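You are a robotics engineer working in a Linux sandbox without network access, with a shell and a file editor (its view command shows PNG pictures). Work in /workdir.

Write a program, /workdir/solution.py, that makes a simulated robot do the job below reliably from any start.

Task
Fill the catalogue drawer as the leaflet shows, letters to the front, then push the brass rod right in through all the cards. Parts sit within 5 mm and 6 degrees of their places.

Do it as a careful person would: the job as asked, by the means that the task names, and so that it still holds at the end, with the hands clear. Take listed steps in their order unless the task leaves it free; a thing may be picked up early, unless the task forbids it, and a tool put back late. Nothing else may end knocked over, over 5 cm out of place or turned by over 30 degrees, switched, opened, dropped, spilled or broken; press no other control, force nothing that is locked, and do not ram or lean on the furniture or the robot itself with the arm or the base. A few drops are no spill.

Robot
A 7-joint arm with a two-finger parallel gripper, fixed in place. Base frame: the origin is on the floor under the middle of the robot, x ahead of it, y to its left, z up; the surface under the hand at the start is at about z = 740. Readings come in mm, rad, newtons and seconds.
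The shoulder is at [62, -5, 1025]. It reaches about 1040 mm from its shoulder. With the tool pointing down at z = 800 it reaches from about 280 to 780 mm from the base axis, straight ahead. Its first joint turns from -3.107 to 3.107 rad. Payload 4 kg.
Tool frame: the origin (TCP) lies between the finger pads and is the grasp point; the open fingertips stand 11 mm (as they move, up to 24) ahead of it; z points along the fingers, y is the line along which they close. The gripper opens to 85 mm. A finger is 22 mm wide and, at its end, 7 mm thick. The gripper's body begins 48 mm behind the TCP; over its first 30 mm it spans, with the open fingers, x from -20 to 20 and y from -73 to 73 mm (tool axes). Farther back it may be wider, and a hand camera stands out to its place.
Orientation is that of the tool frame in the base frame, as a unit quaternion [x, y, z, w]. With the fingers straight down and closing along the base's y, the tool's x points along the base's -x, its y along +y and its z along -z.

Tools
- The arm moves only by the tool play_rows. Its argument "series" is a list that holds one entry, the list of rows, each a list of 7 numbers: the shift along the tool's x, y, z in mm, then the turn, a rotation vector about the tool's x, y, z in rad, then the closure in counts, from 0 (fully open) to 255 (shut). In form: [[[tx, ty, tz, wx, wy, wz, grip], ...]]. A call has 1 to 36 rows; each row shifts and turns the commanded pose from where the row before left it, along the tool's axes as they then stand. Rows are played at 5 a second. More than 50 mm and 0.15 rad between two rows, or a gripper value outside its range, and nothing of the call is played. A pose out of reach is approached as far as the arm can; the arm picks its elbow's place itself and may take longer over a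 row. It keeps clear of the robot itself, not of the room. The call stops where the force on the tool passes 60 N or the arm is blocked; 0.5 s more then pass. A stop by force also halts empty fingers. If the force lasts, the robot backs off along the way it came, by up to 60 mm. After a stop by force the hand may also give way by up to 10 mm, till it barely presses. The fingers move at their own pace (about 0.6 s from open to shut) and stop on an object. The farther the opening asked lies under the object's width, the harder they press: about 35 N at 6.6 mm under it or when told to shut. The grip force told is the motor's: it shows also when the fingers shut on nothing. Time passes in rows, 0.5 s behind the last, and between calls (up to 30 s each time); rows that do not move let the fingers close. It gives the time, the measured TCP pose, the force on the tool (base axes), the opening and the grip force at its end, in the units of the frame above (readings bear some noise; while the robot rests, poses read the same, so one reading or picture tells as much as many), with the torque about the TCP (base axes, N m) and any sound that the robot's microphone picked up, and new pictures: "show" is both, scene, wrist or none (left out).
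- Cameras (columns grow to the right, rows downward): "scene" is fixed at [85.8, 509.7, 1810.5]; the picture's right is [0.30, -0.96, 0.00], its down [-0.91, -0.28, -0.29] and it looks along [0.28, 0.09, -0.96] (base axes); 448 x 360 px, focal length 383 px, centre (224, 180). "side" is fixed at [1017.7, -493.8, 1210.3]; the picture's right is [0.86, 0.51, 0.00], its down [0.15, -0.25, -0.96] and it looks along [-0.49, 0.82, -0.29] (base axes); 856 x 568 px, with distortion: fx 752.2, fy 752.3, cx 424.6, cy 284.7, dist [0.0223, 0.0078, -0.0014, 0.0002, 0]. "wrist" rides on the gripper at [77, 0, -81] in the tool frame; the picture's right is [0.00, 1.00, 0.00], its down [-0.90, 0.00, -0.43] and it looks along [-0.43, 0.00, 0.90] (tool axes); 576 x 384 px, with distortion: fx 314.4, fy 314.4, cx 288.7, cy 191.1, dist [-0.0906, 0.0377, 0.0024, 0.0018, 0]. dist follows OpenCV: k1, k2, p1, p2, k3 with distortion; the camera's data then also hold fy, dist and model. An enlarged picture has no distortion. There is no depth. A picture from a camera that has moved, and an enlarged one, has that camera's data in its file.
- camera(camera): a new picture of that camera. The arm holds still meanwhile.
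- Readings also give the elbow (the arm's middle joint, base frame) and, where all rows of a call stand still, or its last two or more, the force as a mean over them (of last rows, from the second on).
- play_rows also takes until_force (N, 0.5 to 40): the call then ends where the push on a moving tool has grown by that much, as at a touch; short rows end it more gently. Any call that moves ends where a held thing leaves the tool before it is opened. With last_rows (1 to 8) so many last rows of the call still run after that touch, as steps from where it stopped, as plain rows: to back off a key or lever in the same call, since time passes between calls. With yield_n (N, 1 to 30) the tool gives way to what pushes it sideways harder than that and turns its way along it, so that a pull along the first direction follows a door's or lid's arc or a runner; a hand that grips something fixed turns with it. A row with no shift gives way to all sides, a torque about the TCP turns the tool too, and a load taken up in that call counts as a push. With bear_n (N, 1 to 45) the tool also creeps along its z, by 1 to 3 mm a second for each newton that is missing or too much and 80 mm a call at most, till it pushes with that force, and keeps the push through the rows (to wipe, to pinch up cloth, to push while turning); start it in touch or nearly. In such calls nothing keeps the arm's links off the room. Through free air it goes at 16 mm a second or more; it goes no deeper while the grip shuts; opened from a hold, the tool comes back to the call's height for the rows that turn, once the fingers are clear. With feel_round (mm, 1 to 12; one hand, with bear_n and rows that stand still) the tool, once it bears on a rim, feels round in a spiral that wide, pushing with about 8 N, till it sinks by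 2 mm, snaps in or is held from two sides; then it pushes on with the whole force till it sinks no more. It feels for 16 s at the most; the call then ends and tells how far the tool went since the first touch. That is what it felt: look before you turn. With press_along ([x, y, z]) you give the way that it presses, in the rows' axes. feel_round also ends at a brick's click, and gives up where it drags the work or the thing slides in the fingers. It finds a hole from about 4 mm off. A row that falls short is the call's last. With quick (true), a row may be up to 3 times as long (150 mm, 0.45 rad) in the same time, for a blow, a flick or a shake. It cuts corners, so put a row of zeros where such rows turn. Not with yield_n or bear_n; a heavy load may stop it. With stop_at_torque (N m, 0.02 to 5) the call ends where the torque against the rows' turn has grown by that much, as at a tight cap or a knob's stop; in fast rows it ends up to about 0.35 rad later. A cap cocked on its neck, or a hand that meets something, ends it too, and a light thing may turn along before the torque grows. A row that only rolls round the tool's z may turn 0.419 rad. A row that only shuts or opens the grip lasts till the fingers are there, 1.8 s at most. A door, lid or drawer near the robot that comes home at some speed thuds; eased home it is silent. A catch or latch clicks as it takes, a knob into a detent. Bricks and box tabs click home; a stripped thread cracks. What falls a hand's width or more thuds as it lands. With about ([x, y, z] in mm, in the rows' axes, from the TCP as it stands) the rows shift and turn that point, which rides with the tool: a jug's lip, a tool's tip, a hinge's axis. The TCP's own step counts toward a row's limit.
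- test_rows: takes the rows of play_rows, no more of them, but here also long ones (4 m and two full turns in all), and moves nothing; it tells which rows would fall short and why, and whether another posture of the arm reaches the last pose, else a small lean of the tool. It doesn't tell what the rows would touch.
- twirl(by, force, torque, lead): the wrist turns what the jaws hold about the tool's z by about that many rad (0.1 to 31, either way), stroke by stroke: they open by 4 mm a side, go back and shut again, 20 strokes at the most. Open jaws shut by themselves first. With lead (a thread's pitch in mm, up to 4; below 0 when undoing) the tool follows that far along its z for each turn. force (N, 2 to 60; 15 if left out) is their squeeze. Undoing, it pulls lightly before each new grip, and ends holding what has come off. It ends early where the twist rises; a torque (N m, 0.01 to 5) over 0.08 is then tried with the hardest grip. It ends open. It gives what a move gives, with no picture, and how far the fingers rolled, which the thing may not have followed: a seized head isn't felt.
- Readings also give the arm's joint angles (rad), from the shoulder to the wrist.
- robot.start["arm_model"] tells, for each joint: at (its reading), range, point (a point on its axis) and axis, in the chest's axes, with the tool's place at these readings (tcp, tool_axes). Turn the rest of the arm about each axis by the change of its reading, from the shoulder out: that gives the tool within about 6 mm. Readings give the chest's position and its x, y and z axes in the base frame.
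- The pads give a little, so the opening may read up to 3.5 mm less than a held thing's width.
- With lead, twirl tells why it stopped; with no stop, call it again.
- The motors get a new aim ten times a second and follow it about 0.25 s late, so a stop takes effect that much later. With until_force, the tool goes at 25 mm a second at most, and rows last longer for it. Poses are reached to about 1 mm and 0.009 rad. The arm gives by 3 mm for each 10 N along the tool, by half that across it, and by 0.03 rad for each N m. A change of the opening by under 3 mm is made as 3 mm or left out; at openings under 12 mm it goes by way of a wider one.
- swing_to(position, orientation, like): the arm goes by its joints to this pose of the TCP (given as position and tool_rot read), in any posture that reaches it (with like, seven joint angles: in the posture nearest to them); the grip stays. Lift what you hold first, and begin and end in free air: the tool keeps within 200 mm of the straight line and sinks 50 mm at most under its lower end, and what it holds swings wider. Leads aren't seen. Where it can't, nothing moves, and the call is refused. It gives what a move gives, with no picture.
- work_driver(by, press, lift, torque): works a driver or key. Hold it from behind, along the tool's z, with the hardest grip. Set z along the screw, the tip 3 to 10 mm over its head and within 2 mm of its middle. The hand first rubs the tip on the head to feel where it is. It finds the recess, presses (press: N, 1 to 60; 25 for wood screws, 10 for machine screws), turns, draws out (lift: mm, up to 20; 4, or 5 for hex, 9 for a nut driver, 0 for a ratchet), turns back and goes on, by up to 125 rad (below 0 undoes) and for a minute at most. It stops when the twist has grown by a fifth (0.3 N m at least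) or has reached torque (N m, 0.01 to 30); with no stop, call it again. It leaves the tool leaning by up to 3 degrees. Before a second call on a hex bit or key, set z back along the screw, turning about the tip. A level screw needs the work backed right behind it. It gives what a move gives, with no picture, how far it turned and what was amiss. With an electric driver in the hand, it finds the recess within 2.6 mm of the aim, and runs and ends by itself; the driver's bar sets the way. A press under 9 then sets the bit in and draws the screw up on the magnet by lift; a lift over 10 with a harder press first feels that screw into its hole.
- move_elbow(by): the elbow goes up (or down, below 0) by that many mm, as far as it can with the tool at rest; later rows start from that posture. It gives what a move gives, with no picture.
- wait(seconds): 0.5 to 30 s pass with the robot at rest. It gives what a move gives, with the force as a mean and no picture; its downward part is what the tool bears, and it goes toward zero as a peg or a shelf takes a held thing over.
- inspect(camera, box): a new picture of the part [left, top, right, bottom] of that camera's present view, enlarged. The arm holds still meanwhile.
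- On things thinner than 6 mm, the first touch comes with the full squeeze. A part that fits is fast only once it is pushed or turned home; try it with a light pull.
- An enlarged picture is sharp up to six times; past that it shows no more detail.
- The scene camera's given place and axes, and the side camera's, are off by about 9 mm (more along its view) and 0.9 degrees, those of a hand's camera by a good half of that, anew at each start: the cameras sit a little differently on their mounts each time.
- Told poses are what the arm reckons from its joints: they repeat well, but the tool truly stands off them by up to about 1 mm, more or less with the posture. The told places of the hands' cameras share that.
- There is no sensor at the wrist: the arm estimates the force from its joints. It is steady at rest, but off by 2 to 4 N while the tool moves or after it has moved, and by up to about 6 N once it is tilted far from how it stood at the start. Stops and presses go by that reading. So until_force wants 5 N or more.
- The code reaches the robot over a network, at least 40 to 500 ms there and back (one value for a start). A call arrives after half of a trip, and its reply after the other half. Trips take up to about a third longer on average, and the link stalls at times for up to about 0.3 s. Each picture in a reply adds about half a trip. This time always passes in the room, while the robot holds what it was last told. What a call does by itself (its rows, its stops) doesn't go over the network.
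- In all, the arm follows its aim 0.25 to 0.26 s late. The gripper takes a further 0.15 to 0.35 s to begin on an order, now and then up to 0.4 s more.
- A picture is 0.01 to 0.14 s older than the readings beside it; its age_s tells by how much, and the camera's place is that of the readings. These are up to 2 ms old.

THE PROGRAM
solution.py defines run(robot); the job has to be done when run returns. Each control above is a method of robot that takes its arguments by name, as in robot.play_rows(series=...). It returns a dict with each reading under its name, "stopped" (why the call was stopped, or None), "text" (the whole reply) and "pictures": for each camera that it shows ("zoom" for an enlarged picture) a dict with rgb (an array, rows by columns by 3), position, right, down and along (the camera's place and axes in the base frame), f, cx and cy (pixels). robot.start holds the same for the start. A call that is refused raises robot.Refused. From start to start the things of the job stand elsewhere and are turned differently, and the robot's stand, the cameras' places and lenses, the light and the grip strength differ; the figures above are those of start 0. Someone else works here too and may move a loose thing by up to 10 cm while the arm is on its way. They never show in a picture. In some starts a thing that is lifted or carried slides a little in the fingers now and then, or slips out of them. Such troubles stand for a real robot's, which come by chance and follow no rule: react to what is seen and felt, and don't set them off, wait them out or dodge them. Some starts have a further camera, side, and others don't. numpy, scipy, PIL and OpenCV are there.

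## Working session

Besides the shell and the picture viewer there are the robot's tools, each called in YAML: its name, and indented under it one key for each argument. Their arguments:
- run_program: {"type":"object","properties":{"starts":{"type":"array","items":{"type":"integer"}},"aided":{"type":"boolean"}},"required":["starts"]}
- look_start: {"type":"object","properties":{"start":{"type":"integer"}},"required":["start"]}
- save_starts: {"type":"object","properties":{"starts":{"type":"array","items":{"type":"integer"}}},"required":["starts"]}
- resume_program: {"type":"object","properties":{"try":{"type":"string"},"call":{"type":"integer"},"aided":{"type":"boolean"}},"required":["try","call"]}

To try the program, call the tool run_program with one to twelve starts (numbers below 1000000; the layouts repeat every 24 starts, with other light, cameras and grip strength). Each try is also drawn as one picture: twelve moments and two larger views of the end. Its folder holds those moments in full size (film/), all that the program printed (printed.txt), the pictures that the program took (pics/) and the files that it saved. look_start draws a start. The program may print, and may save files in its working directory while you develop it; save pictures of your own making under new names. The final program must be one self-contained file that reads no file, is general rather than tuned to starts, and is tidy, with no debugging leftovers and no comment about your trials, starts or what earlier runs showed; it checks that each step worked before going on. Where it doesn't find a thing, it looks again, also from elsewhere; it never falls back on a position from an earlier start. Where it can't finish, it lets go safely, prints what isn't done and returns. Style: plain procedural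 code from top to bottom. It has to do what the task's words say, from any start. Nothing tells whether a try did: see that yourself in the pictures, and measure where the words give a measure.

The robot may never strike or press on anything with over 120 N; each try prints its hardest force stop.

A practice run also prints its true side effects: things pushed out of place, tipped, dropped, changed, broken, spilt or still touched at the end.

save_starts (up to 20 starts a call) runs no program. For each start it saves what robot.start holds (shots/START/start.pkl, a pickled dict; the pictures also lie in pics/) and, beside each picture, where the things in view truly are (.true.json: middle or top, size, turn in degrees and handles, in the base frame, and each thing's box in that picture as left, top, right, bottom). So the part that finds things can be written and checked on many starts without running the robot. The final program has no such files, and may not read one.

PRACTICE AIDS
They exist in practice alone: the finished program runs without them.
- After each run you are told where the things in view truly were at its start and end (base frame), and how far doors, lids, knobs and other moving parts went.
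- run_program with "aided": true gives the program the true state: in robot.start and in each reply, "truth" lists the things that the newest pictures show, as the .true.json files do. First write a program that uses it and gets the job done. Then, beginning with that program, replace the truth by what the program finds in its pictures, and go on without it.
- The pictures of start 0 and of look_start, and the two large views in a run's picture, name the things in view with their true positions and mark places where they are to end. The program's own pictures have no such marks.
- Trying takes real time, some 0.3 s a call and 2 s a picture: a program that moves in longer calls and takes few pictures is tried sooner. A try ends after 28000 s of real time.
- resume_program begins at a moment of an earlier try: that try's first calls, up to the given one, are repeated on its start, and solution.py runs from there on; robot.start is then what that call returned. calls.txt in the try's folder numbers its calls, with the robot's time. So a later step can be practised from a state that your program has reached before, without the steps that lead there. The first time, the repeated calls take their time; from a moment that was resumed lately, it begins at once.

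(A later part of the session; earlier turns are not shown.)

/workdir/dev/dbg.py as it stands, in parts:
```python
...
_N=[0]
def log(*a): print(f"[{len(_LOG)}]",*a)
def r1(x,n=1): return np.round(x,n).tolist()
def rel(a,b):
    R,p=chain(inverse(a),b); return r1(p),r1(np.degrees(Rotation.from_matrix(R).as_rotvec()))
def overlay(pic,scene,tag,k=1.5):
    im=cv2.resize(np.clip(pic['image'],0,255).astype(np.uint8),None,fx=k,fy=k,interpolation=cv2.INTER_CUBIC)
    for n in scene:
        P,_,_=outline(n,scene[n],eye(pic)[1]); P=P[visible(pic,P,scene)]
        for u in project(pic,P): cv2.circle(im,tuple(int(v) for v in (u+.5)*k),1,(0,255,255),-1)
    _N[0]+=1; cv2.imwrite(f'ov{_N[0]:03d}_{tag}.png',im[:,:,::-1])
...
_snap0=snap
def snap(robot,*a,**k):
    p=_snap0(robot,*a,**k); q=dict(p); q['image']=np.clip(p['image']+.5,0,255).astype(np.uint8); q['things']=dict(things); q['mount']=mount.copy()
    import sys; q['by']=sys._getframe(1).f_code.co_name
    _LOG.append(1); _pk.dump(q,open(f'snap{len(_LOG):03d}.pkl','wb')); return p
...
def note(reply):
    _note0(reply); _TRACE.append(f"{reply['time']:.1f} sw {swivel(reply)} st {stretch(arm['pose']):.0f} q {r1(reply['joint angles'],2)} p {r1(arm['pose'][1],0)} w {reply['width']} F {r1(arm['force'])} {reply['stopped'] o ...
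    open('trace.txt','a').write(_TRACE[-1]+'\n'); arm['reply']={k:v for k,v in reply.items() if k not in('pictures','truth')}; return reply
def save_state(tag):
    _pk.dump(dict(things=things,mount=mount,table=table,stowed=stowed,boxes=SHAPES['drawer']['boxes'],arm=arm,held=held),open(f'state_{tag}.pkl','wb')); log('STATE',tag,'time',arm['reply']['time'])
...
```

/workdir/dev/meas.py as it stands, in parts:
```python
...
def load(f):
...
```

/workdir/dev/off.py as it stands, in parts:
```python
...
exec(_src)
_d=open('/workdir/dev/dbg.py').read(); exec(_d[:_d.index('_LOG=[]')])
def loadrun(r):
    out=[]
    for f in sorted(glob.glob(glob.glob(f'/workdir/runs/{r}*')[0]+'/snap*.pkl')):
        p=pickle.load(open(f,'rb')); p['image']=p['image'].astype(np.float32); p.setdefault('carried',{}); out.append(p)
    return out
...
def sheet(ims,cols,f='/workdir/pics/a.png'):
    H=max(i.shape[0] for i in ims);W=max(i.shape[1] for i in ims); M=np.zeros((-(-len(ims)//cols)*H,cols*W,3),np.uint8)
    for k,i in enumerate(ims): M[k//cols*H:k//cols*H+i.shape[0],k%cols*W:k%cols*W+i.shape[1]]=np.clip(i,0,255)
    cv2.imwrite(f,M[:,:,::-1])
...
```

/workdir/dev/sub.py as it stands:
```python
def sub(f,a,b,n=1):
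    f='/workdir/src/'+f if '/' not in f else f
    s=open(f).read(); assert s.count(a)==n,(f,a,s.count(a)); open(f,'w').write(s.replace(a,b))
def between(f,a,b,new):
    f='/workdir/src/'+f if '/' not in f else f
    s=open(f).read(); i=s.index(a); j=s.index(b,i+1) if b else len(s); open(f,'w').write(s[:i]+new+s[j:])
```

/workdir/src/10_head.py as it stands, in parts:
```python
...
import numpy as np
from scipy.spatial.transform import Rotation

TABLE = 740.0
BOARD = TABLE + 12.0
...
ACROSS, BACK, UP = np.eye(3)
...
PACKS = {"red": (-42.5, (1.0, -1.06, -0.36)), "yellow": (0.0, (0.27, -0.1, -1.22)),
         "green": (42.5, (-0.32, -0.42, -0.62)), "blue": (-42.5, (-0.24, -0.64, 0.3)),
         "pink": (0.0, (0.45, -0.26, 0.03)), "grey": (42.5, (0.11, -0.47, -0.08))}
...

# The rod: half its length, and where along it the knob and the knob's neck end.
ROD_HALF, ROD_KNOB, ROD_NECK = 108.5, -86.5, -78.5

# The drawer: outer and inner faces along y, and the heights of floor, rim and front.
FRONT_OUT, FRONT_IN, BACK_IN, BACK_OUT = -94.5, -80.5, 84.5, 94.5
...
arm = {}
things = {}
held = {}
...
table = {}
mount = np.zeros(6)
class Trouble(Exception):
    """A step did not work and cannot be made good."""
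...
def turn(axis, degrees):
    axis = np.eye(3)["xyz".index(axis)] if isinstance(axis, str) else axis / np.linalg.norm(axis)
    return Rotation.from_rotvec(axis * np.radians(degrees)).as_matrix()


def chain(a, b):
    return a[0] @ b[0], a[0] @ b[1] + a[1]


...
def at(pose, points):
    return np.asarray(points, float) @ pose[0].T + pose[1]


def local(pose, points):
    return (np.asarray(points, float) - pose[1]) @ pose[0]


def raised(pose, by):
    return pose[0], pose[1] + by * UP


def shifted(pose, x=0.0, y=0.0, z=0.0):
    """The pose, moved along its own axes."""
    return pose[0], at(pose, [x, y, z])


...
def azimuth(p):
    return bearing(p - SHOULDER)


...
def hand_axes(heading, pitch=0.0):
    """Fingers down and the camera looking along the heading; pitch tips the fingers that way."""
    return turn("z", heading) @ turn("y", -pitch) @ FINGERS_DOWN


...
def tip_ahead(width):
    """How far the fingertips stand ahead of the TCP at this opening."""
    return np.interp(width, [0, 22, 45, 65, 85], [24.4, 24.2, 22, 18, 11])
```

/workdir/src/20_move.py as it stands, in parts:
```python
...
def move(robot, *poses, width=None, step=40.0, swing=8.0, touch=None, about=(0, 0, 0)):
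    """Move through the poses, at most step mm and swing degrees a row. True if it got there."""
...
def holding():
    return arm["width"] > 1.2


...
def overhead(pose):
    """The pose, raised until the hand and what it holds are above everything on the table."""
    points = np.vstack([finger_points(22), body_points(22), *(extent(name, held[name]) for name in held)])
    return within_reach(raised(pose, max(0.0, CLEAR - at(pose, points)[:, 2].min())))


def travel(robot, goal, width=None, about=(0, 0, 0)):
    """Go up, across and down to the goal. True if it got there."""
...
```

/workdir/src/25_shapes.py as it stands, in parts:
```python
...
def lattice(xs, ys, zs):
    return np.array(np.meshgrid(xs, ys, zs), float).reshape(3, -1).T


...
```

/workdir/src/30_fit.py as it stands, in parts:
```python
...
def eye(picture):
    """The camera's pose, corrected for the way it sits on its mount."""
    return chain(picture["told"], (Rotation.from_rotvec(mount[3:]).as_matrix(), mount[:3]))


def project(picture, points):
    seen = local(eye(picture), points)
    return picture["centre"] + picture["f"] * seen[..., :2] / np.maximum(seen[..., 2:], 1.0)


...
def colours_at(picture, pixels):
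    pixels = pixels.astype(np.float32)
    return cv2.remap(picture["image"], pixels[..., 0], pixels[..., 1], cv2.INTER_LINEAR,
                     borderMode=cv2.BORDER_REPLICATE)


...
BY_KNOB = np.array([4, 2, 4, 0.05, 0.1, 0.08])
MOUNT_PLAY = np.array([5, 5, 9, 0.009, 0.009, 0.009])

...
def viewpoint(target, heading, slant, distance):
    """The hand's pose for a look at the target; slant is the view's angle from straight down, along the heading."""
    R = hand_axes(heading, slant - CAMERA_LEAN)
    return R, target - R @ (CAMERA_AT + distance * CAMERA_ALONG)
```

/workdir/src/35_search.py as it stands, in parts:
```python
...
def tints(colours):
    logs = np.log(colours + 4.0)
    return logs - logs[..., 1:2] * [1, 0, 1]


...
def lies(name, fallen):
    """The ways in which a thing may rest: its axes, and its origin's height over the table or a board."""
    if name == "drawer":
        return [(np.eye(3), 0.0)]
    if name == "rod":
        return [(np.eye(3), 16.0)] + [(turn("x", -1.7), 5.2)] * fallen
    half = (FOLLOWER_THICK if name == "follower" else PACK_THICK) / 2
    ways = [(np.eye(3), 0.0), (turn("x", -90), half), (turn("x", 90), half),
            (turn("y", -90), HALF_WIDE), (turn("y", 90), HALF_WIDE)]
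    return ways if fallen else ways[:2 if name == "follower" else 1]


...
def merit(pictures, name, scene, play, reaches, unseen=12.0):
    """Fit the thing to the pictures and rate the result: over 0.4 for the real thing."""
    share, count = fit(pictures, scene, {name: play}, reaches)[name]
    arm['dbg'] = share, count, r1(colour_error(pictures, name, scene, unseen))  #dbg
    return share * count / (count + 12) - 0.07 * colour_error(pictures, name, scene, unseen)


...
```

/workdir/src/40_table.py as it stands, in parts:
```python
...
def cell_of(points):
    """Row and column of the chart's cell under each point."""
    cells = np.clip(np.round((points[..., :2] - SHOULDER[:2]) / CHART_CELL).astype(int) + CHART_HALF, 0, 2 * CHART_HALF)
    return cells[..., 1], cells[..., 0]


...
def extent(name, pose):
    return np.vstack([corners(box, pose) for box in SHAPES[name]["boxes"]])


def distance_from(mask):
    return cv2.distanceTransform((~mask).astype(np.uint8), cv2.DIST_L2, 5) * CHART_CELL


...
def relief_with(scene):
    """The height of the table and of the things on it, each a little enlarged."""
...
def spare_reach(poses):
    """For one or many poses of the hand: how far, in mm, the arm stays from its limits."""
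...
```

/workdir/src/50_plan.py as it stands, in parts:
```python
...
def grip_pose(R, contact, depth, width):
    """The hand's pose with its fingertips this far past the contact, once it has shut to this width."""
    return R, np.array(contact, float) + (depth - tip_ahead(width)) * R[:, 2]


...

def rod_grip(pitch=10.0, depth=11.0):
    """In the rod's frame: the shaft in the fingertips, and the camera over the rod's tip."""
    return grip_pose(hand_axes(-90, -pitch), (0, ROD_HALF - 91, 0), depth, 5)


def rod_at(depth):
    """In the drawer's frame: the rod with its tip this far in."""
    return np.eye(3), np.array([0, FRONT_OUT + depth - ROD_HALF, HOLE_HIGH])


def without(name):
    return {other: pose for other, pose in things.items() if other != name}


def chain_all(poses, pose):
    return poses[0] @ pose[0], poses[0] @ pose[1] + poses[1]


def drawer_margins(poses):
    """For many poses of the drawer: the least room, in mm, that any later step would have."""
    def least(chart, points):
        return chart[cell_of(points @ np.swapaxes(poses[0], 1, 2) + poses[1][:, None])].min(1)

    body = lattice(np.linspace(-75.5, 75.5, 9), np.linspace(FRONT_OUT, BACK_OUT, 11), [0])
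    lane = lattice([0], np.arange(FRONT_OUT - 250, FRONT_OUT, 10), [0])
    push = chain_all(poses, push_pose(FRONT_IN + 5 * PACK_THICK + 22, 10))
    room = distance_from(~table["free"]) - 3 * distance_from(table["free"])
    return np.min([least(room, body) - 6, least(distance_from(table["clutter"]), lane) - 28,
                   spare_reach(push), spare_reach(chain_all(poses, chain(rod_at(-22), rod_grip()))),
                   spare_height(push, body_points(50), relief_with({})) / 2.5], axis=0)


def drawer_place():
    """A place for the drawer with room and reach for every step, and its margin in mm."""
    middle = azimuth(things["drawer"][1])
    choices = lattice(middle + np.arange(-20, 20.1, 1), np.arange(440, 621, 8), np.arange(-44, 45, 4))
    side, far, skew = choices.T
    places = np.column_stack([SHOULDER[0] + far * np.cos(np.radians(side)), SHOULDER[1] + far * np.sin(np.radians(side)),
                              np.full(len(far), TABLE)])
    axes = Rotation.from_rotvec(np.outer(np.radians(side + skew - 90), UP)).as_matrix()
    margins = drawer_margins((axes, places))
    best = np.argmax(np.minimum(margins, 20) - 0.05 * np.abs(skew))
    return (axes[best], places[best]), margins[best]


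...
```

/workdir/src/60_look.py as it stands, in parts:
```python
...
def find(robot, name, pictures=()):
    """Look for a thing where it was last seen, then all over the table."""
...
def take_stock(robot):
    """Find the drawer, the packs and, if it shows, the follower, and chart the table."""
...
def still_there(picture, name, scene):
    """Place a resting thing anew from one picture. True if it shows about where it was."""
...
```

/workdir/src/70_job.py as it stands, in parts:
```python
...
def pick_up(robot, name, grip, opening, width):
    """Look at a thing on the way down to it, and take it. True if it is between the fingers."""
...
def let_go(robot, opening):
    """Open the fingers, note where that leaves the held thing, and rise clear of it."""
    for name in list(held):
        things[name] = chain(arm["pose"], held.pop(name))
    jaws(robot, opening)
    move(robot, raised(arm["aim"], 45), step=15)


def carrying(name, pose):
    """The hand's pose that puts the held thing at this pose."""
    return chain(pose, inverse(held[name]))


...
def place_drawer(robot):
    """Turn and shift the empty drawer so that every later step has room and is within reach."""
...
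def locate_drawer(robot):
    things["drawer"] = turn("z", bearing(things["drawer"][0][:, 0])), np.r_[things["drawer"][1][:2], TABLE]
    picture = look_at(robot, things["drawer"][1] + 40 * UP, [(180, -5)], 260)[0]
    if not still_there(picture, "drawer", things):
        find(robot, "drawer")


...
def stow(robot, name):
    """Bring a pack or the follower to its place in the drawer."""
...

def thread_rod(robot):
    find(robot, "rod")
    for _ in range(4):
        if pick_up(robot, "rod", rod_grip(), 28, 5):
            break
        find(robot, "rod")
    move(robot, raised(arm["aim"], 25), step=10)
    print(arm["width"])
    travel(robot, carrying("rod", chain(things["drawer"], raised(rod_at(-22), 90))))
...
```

View /workdir/pics/a.png

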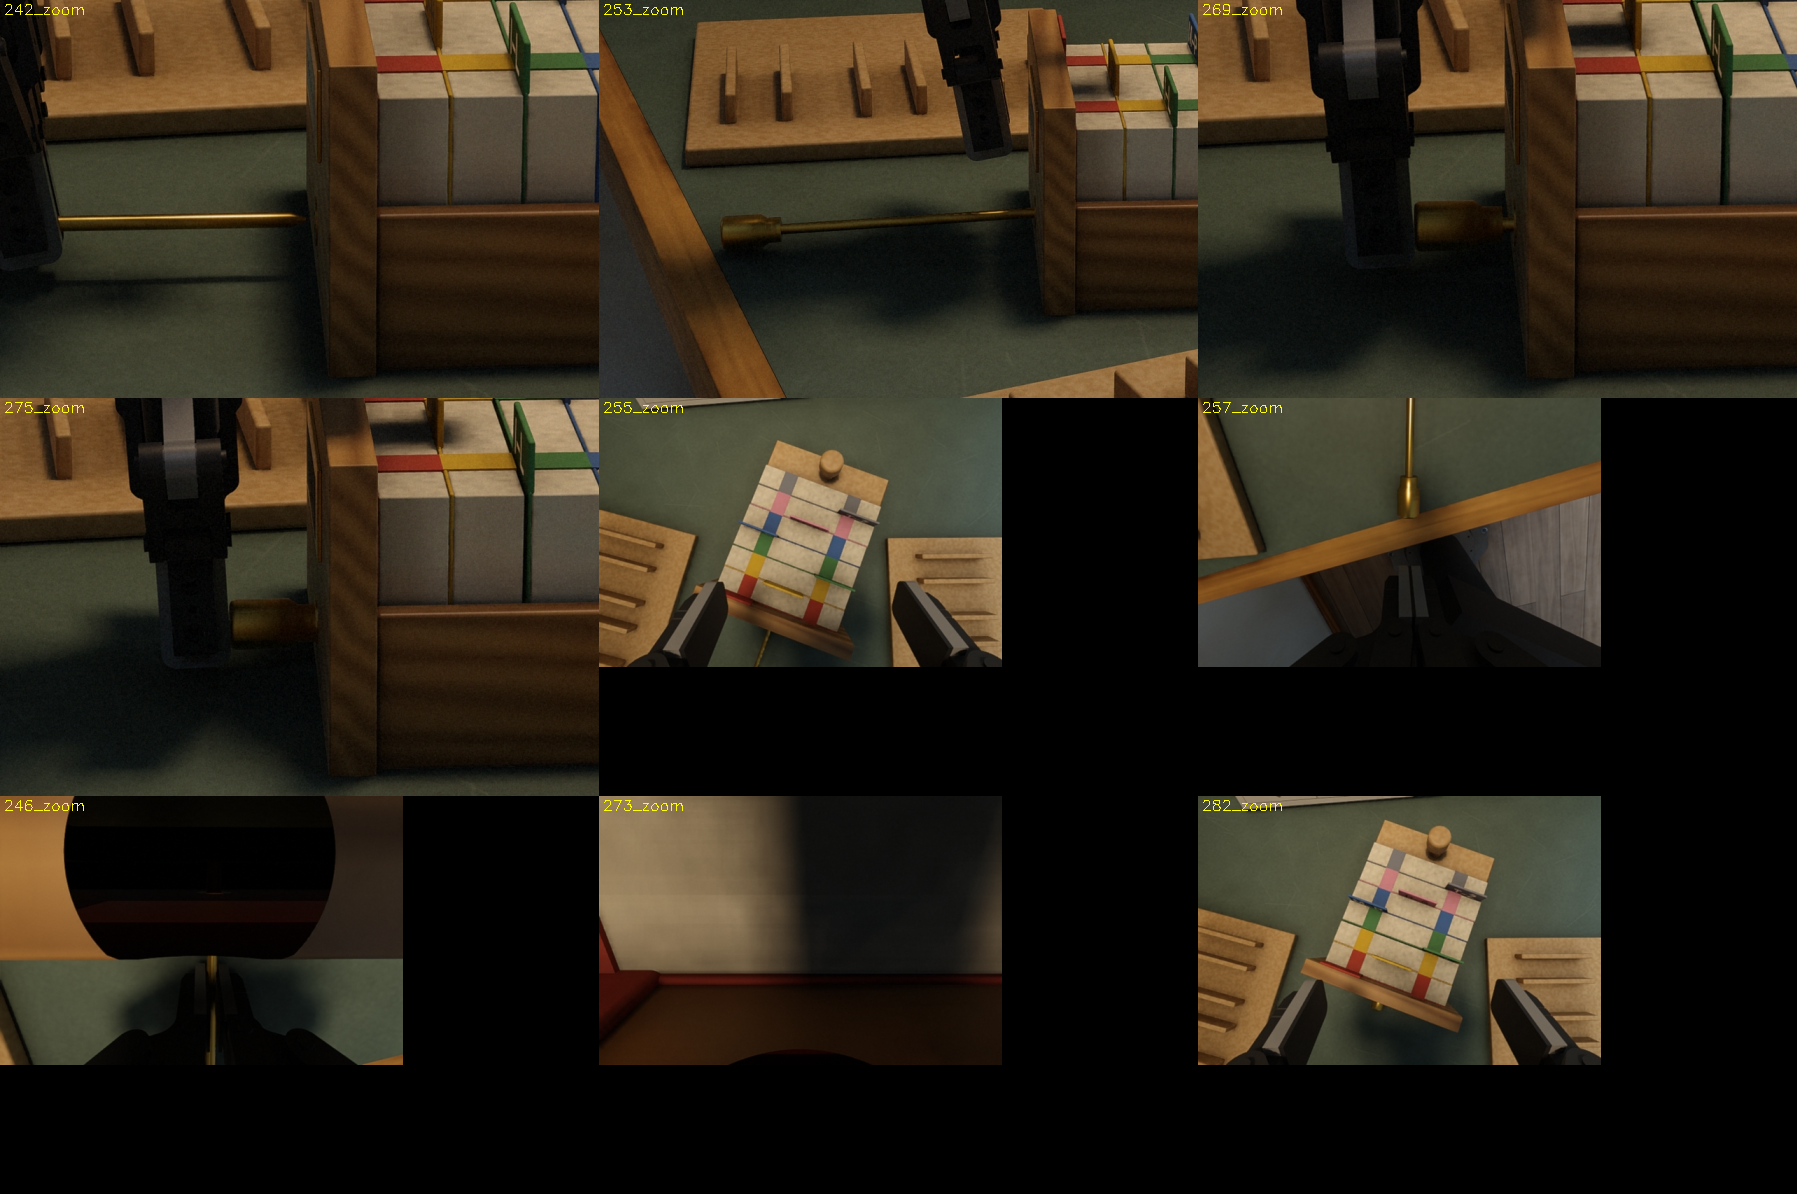

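```bash
cd /workdir
python - <<'E'
from dev.sub import *
between('50_plan.py','def rod_grip','def rod_at','''def rod_grip(lying=False):
    """In the rod's frame: the shaft in the fingertips, and the camera on the side of the rod's tip."""
    pitch, depth = (ROD_SAG, 3.6) if lying else (10, 11)
    return grip_pose(hand_axes(-90, -pitch), (0, ROD_HALF - 91, 0), depth, 5)


def knob_push(depth):
    """In the drawer's frame: the shut fingers' edges against the knob of a rod that is this far in."""
    R = hand_axes(-90, -3)
    return R, np.array([0, FRONT_OUT + depth - 2 * ROD_HALF, 6]) - R @ [11, 0, tip_ahead(0)]


''')
sub('50_plan.py','''spare_reach(chain_all(poses, chain(rod_at(-22), rod_grip()))),''','''spare_reach(chain_all(poses, knob_push(50))) - 15,''')
sub('50_plan.py','''    best = np.argmax(np.minimum(margins, 20) - 0.05 * np.abs(skew))''','''    best = np.argmax(np.minimum(margins, 20) - 0.05 * np.abs(skew) + 0.02 * far)''')
sub('10_head.py','''# The rod: half its length, and where along it the knob and the knob's neck end.
ROD_HALF, ROD_KNOB, ROD_NECK = 108.5, -86.5, -78.5
''','''# The rod: half its length, where along it the knob and the knob's neck end, and its slope when it lies flat.
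ROD_HALF, ROD_KNOB, ROD_NECK, ROD_SAG = 108.5, -86.5, -78.5, 1.7
ROD_HOME = ROD_HALF - ROD_NECK
''')
sub('35_search.py','turn("x", -1.7)','turn("x", -ROD_SAG)')
open('src/60_look.py','a').write('''

def shaft_point(picture, pose, along):
    """A point of the rod's axis, from the shaft's place and width in an enlarged picture; None if it is unclear."""
    across = np.arange(-4.2, 4.21, 0.03)
    strip = lattice(across, along + np.linspace(-1.5, 1.5, 25), [0]).reshape(25, -1, 3)
    pixels = project(picture, at(pose, strip))
    if pixels[..., 1].min() < 2 or pixels[..., 1].max() > len(picture["image"]) - 3:
        return None
    profile = np.log(colours_at(picture, pixels).mean(0) + 10)
    slope, across = np.linalg.norm(profile[4:] - profile[:-4], axis=1), across[2:-2]
    peaks = 1 + np.flatnonzero((slope[1:-1] > slope[:-2]) & (slope[1:-1] >= slope[2:]) & (slope[1:-1] > 0.09))
    if len(peaks) < 2 or not 3.8 < across[peaks[-1]] - across[peaks[0]] < 6:
        return None
    left, right = across[peaks[[0, -1]]]
    origin = eye(picture)[1]
    return origin + (at(pose, [(left + right) / 2, along, 0]) - origin) * 4.96 / (right - left)


def rod_in_hand(robot):
    """Find out how the held rod's free end lies; the camera sees it only from above."""
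    pose, points = chain(arm["pose"], held["rod"]), []
    for middle in (48, 68, 88):
        picture = snap(robot, 6, at(pose, [0, middle, 0]))
        points += [shaft_point(picture, pose, along) for along in middle + np.arange(-9, 9.1, 3)]
    points = local(pose, np.reshape([point for point in points if point is not None], (-1, 3)))
    log('  shaft', r1(points.T))  #dbg
    if len(points) < 8:
        return
    rise, height = theilslopes(points[:, 2], points[:, 1] - ROD_HALF, method="joint")[:2]
    drift, side = theilslopes(points[:, 0], points[:, 1] - ROD_HALF, method="joint")[:2]
    if abs(np.median(points[:, 2])) < 1.5:
        rise = height = 0.0
    R = turn("z", -np.degrees(drift)) @ turn("x", np.degrees(rise))
    log('  rod tip', r1([side, height]), r1(np.degrees([drift, rise])))  #dbg
    held["rod"] = chain(held["rod"], (R, [side, ROD_HALF, height] - ROD_HALF * R[:, 1]))
''')
sub('10_head.py','from scipy.spatial.transform import Rotation\n','from scipy.spatial.transform import Rotation\nfrom scipy.stats import theilslopes\n')
between('70_job.py','def thread_rod',None,'''def resistance(before):
    """By how much the push back from the drawer has grown since the earlier reading."""
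    return (before - arm["force"]) @ things["drawer"][0][:, 1]


def start_rod(robot):
    """Lead the held rod's tip through the drawer's front and the first packs, and let go."""
    def hand(depth, lift=0.0):
        return carrying("rod", chain(things["drawer"], raised(rod_at(depth), lift)))

    for offset in (0, -2.5, 2.5, 0, -5, 5):
        travel(robot, hand(25, 150))
        if not holding():
            break
        picture = snap(robot)
        if not still_there(picture, "drawer", things):
            find(robot, "drawer")
            continue
        overlay(picture, {**things, **picture['carried']}, 'rod_high', 1)  #dbg
        move(robot, hand(-14, 125), hand(-14, 12), step=20)
        if not holding():
            break
        rod_in_hand(robot)
        move(robot, hand(-14, offset), hand(-5, offset), step=5)
        free = arm["force"]
        move(robot, hand(11, offset), step=4, touch=12)
        log('  rod entry', offset, r1(resistance(free)))  #dbg
        if not holding():
            break
        if resistance(free) < 3:
            for depth in (30, 48, 66):
                move(robot, hand(depth, offset / 2), step=4, touch=12)
                log('  rod at', depth, r1(resistance(free)))  #dbg
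            break
        move(robot, hand(-14, offset), step=8)
    let_go(robot, 28)


def rod_depth(robot, expected):
    """Look at the drawer's front: how far the rod is in, or None if it does not stick in the hole."""
    target = np.array([0, FRONT_OUT - min(60, ROD_HOME - expected), 30])
    travel(robot, chain(things["drawer"], viewpoint(target, -90, -12, 290)), width=85)
    picture = snap(robot)
    if not still_there(picture, "drawer", things):
        locate_drawer(robot)
        return None
    found = []
    for depth in np.arange(20, ROD_HOME + 4, 4):
        trial = {**things, "rod": chain(things["drawer"], rod_at(depth))}
        found.append((merit([picture], "rod", trial, THREADED, (3, 2, 1), 1), trial["rod"]))
    worth, pose = max(found, key=lambda item: item[0])
    overlay(picture, {**things, 'rod': pose}, 'rod_in', 1)  #dbg
    x, y, _ = local(things["drawer"], at(pose, [0, ROD_HALF, 0]))
    log('  rod depth', r1(worth, 2), r1([x, y - FRONT_OUT]), [(round(float(w), 2), round(local(things['drawer'], p[1])[1] + ROD_HALF - FRONT_OUT)) for w, p in found[::2]])  #dbg
    return y - FRONT_OUT if worth > 0.3 else None


def push_rod(robot, depth):
    """Push the rod on by its knob until the drawer begins to slide along."""
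    def hand(depth, lift=0.0):
        return chain(things["drawer"], raised(knob_push(depth), lift))

    travel(robot, hand(depth - 8, 110), width=0)
    move(robot, hand(depth - 8, 35), step=20)
    if move(robot, hand(depth - 8), step=5, touch=12):
        free = arm["force"]
        for depth in np.linspace(depth, ROD_HOME + 5, 2 + int((ROD_HOME - depth) / 25))[1:]:
            move(robot, hand(depth), step=4, touch=15)
            log('  rod pushed', r1(depth), r1(resistance(free)))  #dbg
            if resistance(free) > 3.5:
                break
        move(robot, hand(depth - 15), step=10)
    move(robot, raised(arm["aim"], 110), step=25)


def thread_rod(robot):
    """Push the rod right in, through all the cards."""
    for _ in range(6):
        find(robot, "rod")
        if not pick_up(robot, "rod", rod_grip(things["rod"][0][2, 1] < -0.01), 26, 5):
            continue
        move(robot, raised(arm["aim"], 25), step=8)
        start_rod(robot)
        last_seen = things.pop("rod")
        depth = rod_depth(robot, 66)
        for _ in range(4):
            if depth is None:
                break
            push_rod(robot, depth)
            depth = rod_depth(robot, ROD_HOME)
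            if depth is not None and depth > ROD_HOME - 3.5:
                return
        things["rod"] = last_seen
    raise Trouble("the rod could not be pushed home")


def give_up(robot):
    """Lower what the hand holds until it rests, let go and rise."""
    try:
        if held and holding():
            name = next(iter(held))
            above = extent(name, chain(arm["pose"], held[name]))[:, 2].min() - TABLE
            move(robot, raised(arm["aim"], -above), step=5, touch=8)
        let_go(robot, arm["width"] + 12)
        move(robot, overhead(raised(arm["aim"], 40)))
    except robot.Refused as refusal:
        print("The hand could not be withdrawn:", refusal)


def run(robot):
    note(robot.start)
    wrist, fixed = robot.start["pictures"]["wrist"], robot.start["pictures"]["scene"]
    arm.update(grip=0.0, frame=wrist["rgb"].shape[1::-1], focal=wrist["f"])
    along = np.array(fixed["along"])
    table["bearing"] = azimuth(fixed["position"] + along * (TABLE - fixed["position"][2]) / along[2])
    try:
        take_stock(robot)
        place_drawer(robot)
        for name in [*PACKS, "follower"]:
            save_state(name)  #dbg
            stow(robot, name)
        save_state('rod')  #dbg
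        thread_rod(robot)
        print("The drawer is filled and the rod is home.")
    except (Trouble, robot.Refused) as trouble:
        give_up(robot)
        print(f"Stopped: {trouble}. Not in place:", ", ".join(name for name in [*PACKS, "follower", "rod"]
                                                              if name not in stowed))
''')
sub('30_fit.py','MOUNT_PLAY =','''THREADED = np.array([3, 3, 3, 0.01, 0.01, 0.02])
MOUNT_PLAY =''')
sub('dev/dbg.py','''def log(*a): print(f"[{len(_LOG)}]",*a)''','''def log(*a):
    s=f"[{len(_LOG)}] "+' '.join(map(str,a)); open('log.txt','a').write(s+'\\n')
    if any(k in s for k in ('NOT','short','near','wide','rest (')): print(s[:110])''')
E
cat > t.py <<'E'
exec(open('dev/off.py').read())
P=loadrun('019'); mount[:]=P[-1]['mount']
for k in (4,5,9,10,13,14):
    p=P[k]; R=p['carried']['rod']
    q=[shaft_point(p,R,a) for a in np.arange(36,100,3.)]
    print(k,[r1(local(R,x)) for x in q if x is not None])
E
sed -i "s/open('log.txt','a').write(s+'\\\\n')/open('log.txt','a').write(s+'\\\\n') if 'loadrun' not in globals() else print(s)/" dev/dbg.py; grep -n "log.txt" dev/dbg.py; python t.py; python t11.py 2>&1 | tail -26; cat t11.py
```

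```text
6:    s=f"[{len(_LOG)}] "+' '.join(map(str,a)); open('log.txt','a').write(s+'\n') if 'loadrun' not in globals() else print(s)
4 [[-0.3, 48.1, 0.4], [-0.4, 51.4, 1.5], [-0.4, 53.8, -0.8]]
5 [[-0.5, 81.0, -0.2], [-0.5, 84.0, -0.2], [-0.5, 87.0, -0.2], [-0.5, 89.9, 0.4], [-0.5, 92.9, 0.4]]
9 [[-0.3, 39.1, 0.4], [-0.9, 47.4, 15.4], [-0.8, 49.6, 14.6], [-0.9, 52.5, 15.8], [-0.9, 54.8, 15.0], [-0.9, 57.3, 14.6]]
10 [[-0.4, 81.0, -0.2], [-0.4, 84.0, -0.2], [-0.4, 87.1, -0.8], [-0.4, 90.1, -0.8], [-0.4, 93.1, -0.8]]
13 [[-0.1, 38.9, -0.2], [-0.1, 41.7, -0.8], [-0.7, 52.6, 16.2], [-0.6, 54.5, 13.7], [-0.6, 57.1, 13.7]]
14 [[-0.2, 81.0, -0.8], [-0.2, 84.1, -1.4], [-0.2, 87.2, -1.4], [-0.2, 90.2, -1.4], [-0.2, 93.3, -1.4]]
0: r584 skew-4 m-0 | 1: r560 skew-16 m22 | 2: r560 skew-16 m22 | 3: r560 skew-16 m22 | 4: r560 skew-16 m22 | 5: r560 skew-16 m22 | 6: r496 skew-40 m19 | 7: r560 skew-16 m22 | 8: r560 skew-16 m22 | 9: r560 skew-16 m22 | 10: r560 skew-16 m22 | 11: r568 skew-16 m20 | 12: r560 skew-16 m22 | 13: r560 skew-16 m22 | 14: r568 skew-16 m20 | 15: r560 skew-16 m22 | 16: r560 skew-16 m22 | 17: r568 skew-16 m20 | 18: r568 skew-16 m20 | 19: r568 skew-16 m20 | 20: r568 skew-20 m22 | 21: r560 skew-16 m22 | 22: r544 skew-20 m22 | 23: r560 skew-16 m22 | 
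exec(open('dev/off.py').read())
cal=pickle.load(open('cal.pkl','rb')); maps=pickle.load(open('maps.pkl','rb')); ims=[]; goals={}; o=''
for s in range(24):
    sc,m=cal[s]; things.clear(); things.update(sc); table.update(maps[s])
    g,m=drawer_place(); goals[s]=g; o+=f"{s}: r{radius(g[1]):.0f} skew{nearest_angle(bearing(g[0][:,1])-azimuth(g[1])):.0f} m{m:.0f} | "
    r=relief_with({**things,'drawer':g,'rod':chain(g,rod_at(-22))})
    im=np.zeros((*r.shape,3),np.uint8); im[...,0]=np.clip((r-TABLE)*2,0,255); im[...,1]=table['free']*120; im[...,2]=table['clutter']*120
    ims.append(im[240:500,230:490][::-1])
print(o); sheet(ims,6); pickle.dump(goals,open('goals.pkl','wb'))
```

```bash
cd /workdir; cat > t.py <<'E'
exec(open('dev/off.py').read())
import matplotlib; matplotlib.use('Agg'); import matplotlib.pyplot as plt
P=loadrun('019'); mount[:]=P[-1]['mount']
fig,ax=plt.subplots(2,3,figsize=(16,8))
for j,(k,along) in enumerate(((9,52),(9,39),(14,90))):
    p=P[k]; pose=p['carried']['rod']; across=np.arange(-4.2,4.21,0.03)
    strip=lattice(across,along+np.linspace(-1.5,1.5,25),[0]).reshape(25,-1,3)
    c=colours_at(p,project(p,at(pose,strip))).mean(0); lg=np.log(c+6)
    for i,col in enumerate('rgb'): ax[0,j].plot(across,lg[:,i],col)
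    ax[1,j].plot(across[2:-2],np.linalg.norm(lg[4:]-lg[:-4],axis=1),'k'); ch=lg[:,0]-lg[:,1]; ax[1,j].plot(across,ch,'r'); ax[1,j].grid()
plt.savefig('pics/a.png')
E
python t.py
```

```text
Traceback (most recent call last):
  File "/workdir/t.py", line 2, in <module>
    import matplotlib; matplotlib.use('Agg'); import matplotlib.pyplot as plt
    ^^^^^^^^^^^^^^^^^
ModuleNotFoundError: No module named 'matplotlib'
```

View /workdir/pics/a.png

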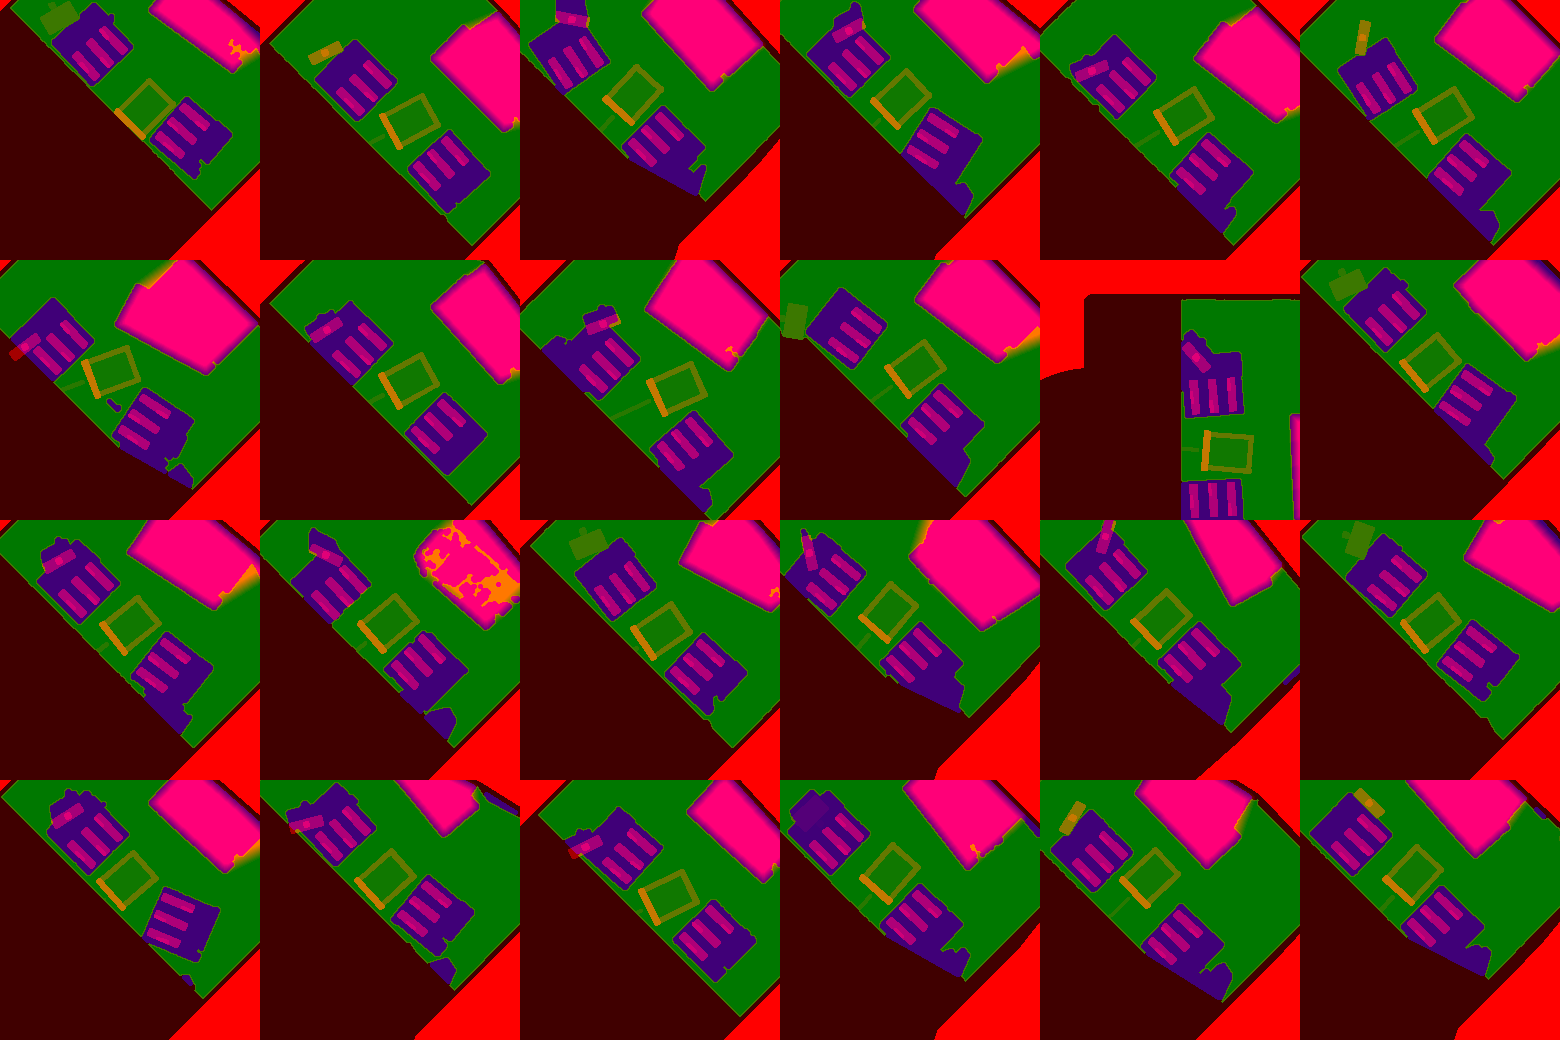

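```bash
cd /workdir; cat >> dev/off.py <<'E'
def plot(x,ys,lo,hi,W=520,H=300):
    im=np.full((H,W,3),255,np.uint8); X=lambda v:(np.array(v)-x[0])/(x[-1]-x[0])*(W-1); Y=lambda v:(hi-np.array(v))/(hi-lo)*(H-1)
    for g in range(int(np.ceil(x[0])),int(x[-1])+1): cv2.line(im,(int(X(g)),0),(int(X(g)),H),(220,220,220))
    for y,c in ys: cv2.polylines(im,[np.int32(np.c_[X(x),Y(y)])],False,c)
    cv2.putText(im,f'{lo}..{hi}',(3,12),0,.4,(0,0,0)); return im
E
cat > t.py <<'E'
exec(open('dev/off.py').read())
P=loadrun('019'); mount[:]=P[-1]['mount']; A=[];B=[]
for j,(k,along) in enumerate(((9,52),(9,39),(14,90))):
    p=P[k]; pose=p['carried']['rod']; across=np.arange(-4.2,4.21,0.03)
    strip=lattice(across,along+np.linspace(-1.5,1.5,25),[0]).reshape(25,-1,3)
    c=colours_at(p,project(p,at(pose,strip))).mean(0); lg=np.log(c+6)
    A.append(plot(across,[(lg[:,0],(255,0,0)),(lg[:,1],(0,160,0)),(lg[:,2],(0,0,255))],2,5.6))
    ch=lg[:,0]-lg[:,2]
    B.append(plot(across[2:-2],[(np.linalg.norm(lg[4:]-lg[:-4],axis=1),(0,0,0)),(np.abs(ch[4:]-ch[:-4]),(255,0,0))],0,0.8))
sheet(A+B,3)
E
python t.py
```

```text
(no output)
```

View /workdir/pics/a.png

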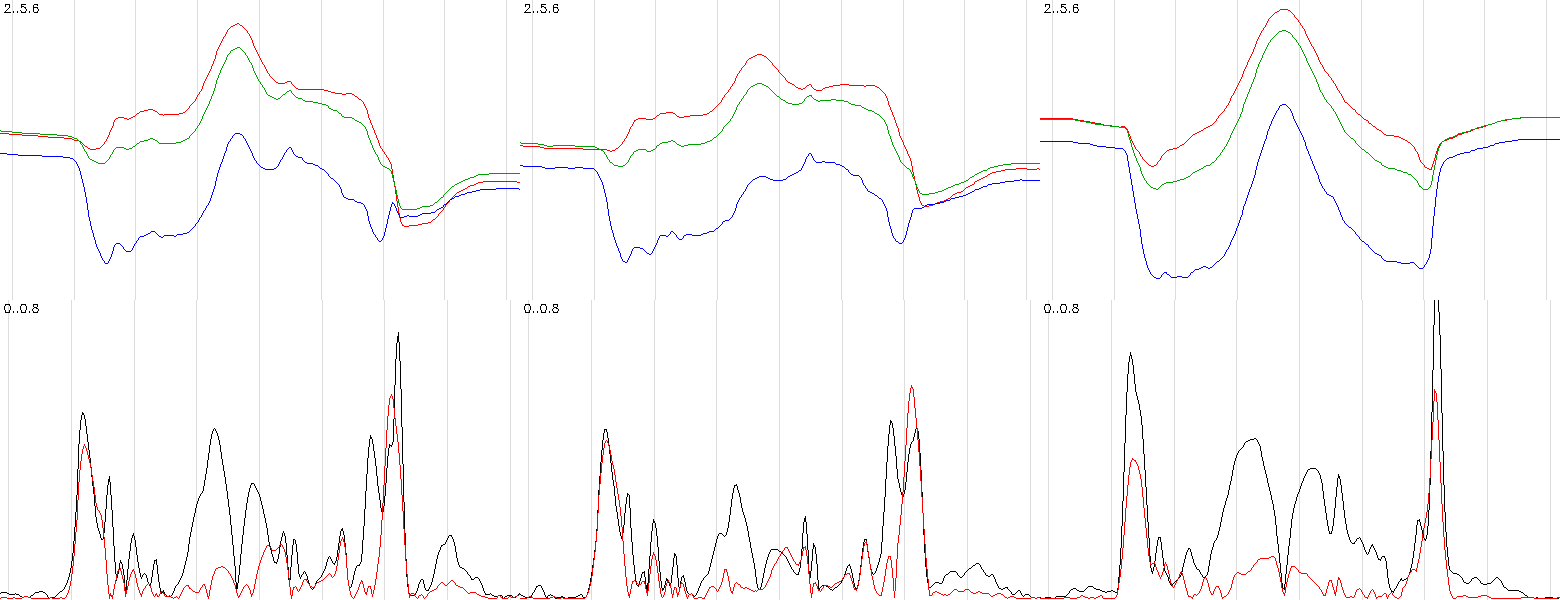

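```bash
cd /workdir; python - <<'E'
from dev.sub import *
between('60_look.py','    profile = np.log(colours_at(picture, pixels).mean(0) + 10)','def rod_in_hand','''    yellow = -tints(colours_at(picture, pixels).mean(0)) @ [-1, 0, 1]
    slope, across = yellow[4:] - yellow[:-4], across[2:-2]
    edges = []
    for way in (1, -1):
        rise, places = way * slope[::way], across[::way]
        peak = np.argmax(rise[:len(rise) * 2 // 5])
        foot = np.flatnonzero(rise[:peak] < rise[peak] / 2)
        if rise[peak] < 0.12 or not len(foot):
            return None
        edges.append(np.interp(rise[peak] / 2, rise[foot[-1]:foot[-1] + 2], places[foot[-1]:foot[-1] + 2]))
    origin = eye(picture)[1]
    return origin + (at(pose, [np.mean(edges), along, 0]) - origin) * 5.11 / np.ptp(edges)


''')
sub('60_look.py','-tints(colours_at(picture, pixels).mean(0)) @ [-1, 0, 1]','tints(colours_at(picture, pixels).mean(0)) @ [1, 0, -1]')
sub('70_job.py','''def start_rod(robot):''','''def slide_back(robot):
    """Push the filled drawer away from the table's edge, so that the rod is handled over the table."""
    room = distance_from(relief_with(without("drawer")) > TABLE + 1)
    body = lattice(np.linspace(-75.5, 75.5, 9), [FRONT_OUT, 0, 50, BACK_OUT], [0])
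    R = hand_axes(-90, -10)

    def hand(far, lift=0.0):
        return chain(things["drawer"], (R, np.array([0, FRONT_OUT + far, 12 + lift]) - R @ [11, 0, tip_ahead(85)]))

    far = 0
    while (far < 200 and not table["free"][cell_of(at(things["drawer"], [0, far - 330, 0]))]
           and room[cell_of(at(things["drawer"], body + (far + 5) * BACK))].min() > 8
           and room[cell_of(at(things["drawer"], [[x, far + 130, 0] for x in (-70, 0, 70)]))].min() > 4):
        far += 5
    log('slide back', far)  #dbg
    if far > 15:
        travel(robot, hand(-12, 110), width=85)
        if move(robot, hand(-12, 30), step=20) and move(robot, hand(-12), step=5, touch=12):
            move(robot, hand(far), step=5, touch=15)
            move(robot, shifted(arm["aim"], x=-12), step=6)
        move(robot, raised(arm["aim"], 110), step=25)
        things["drawer"] = shifted(things["drawer"], y=far)
    locate_drawer(robot)


def start_rod(robot):''')
sub('70_job.py','''    for _ in range(6):
        find(robot, "rod")''','''    slide_back(robot)
    for _ in range(6):
        find(robot, "rod")''')
E
cat > t.py <<'E'
exec(open('dev/off.py').read())
P=loadrun('019'); mount[:]=P[-1]['mount']
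for k in (4,5,9,10,13,14):
    p=P[k]; R=p['carried']['rod']
    q=[shaft_point(p,R,a) for a in np.arange(36,100,3.)]
    print(k,[r1(local(R,x)) for x in q if x is not None])
cal=pickle.load(open('cal.pkl','rb')); maps=pickle.load(open('maps.pkl','rb')); goals=pickle.load(open('goals.pkl','rb')); o=[]
for s in range(24):
    table.update(maps[s]); D=goals[s]; room=distance_from(relief_with({})>TABLE+1); body = lattice(np.linspace(-75.5, 75.5, 9), [FRONT_OUT, 0, 50, BACK_OUT], [0]); far=0
    while (far < 200 and not table["free"][cell_of(at(D, [0, far - 330, 0]))]
           and room[cell_of(at(D, body + (far + 5) * BACK))].min() > 8
           and room[cell_of(at(D, [[x, far + 130, 0] for x in (-70, 0, 70)]))].min() > 4): far+=5
    e=next(k for k in range(95,600) if not table['free'][cell_of(at(D,[0,-k,0]))]); o.append((s,far,e,e+far))
print(o)
E
python t.py
```

```text
4 [[-0.2, 38.4, -1.5], [-0.3, 41.7, -1.0], [-0.3, 44.6, -1.1], [-0.4, 47.9, -0.4], [-0.4, 51.0, 0.2], [-0.4, 54.0, 0.0]]
5 [[-0.4, 81.0, -0.6], [-0.4, 84.1, -0.6], [-0.4, 87.1, -0.8], [-0.4, 90.1, -0.8], [-0.5, 93.1, -0.8]]
9 [[-0.4, 39.4, 1.1], [-0.4, 42.3, 0.9], [-0.4, 45.3, 1.1], [-0.4, 48.3, 1.2], [-0.4, 51.4, 1.4], [-0.4, 54.3, 1.3]]
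10 [[-0.4, 81.0, -0.7], [-0.4, 84.1, -0.6], [-0.4, 87.1, -0.8], [-0.4, 90.1, -0.8], [-0.4, 93.2, -1.1]]
13 [[-0.2, 39.3, 0.8], [-0.2, 42.3, 0.8], [-0.2, 45.3, 0.9], [-0.2, 48.3, 1.1], [-0.2, 51.2, 0.9], [-0.2, 54.3, 1.2]]
14 [[-0.2, 81.1, -1.0], [-0.2, 84.1, -1.0], [-0.2, 87.1, -1.2], [-0.2, 90.2, -1.2], [-0.2, 93.3, -1.4]]
[(0, 0, 104, 104), (1, 85, 192, 277), (2, 95, 199, 294), (3, 145, 163, 308), (4, 45, 238, 283), (5, 65, 236, 301), (6, 15, 216, 231), (7, 105, 186, 291), (8, 20, 295, 315), (9, 60, 226, 286), (10, 110, 189, 299), (11, 125, 129, 254), (12, 80, 173, 253), (13, 90, 171, 261), (14, 125, 137, 262), (15, 55, 196, 251), (16, 120, 164, 284), (17, 135, 128, 263), (18, 135, 126, 261), (19, 145, 122, 267), (20, 45, 147, 192), (21, 100, 197, 297), (22, 45, 235, 280), (23, 80, 199, 279)]
```

```bash
cd /workdir; python - <<'E'
from dev.sub import *
sub('70_job.py','[FRONT_OUT, 0, 50, BACK_OUT], [0])','[-40, 0, 50, BACK_OUT], [0])')
sub('dev/dbg.py','''    p=_snap0(robot,*a,**k); q=dict(p);''','''    class W:
        def inspect(s,**kk): r=robot.inspect(**kk); s.truth=r.get('truth'); return r
    w=W(); p=_snap0(w,*a,**k); q=dict(p); q['truth']=w.truth; q['stowed']=list(stowed); q['time']=arm['reply']['time'];''')
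sub('dev/dbg.py','''    if any(k in s for k in ('NOT','short','near','wide','rest (')): print(s[:110])''','''    if any(k in s for k in ('NOT','short')): print(s[:90])''')
E
./mk dev/dbg.py
```

```text
(no output)
```

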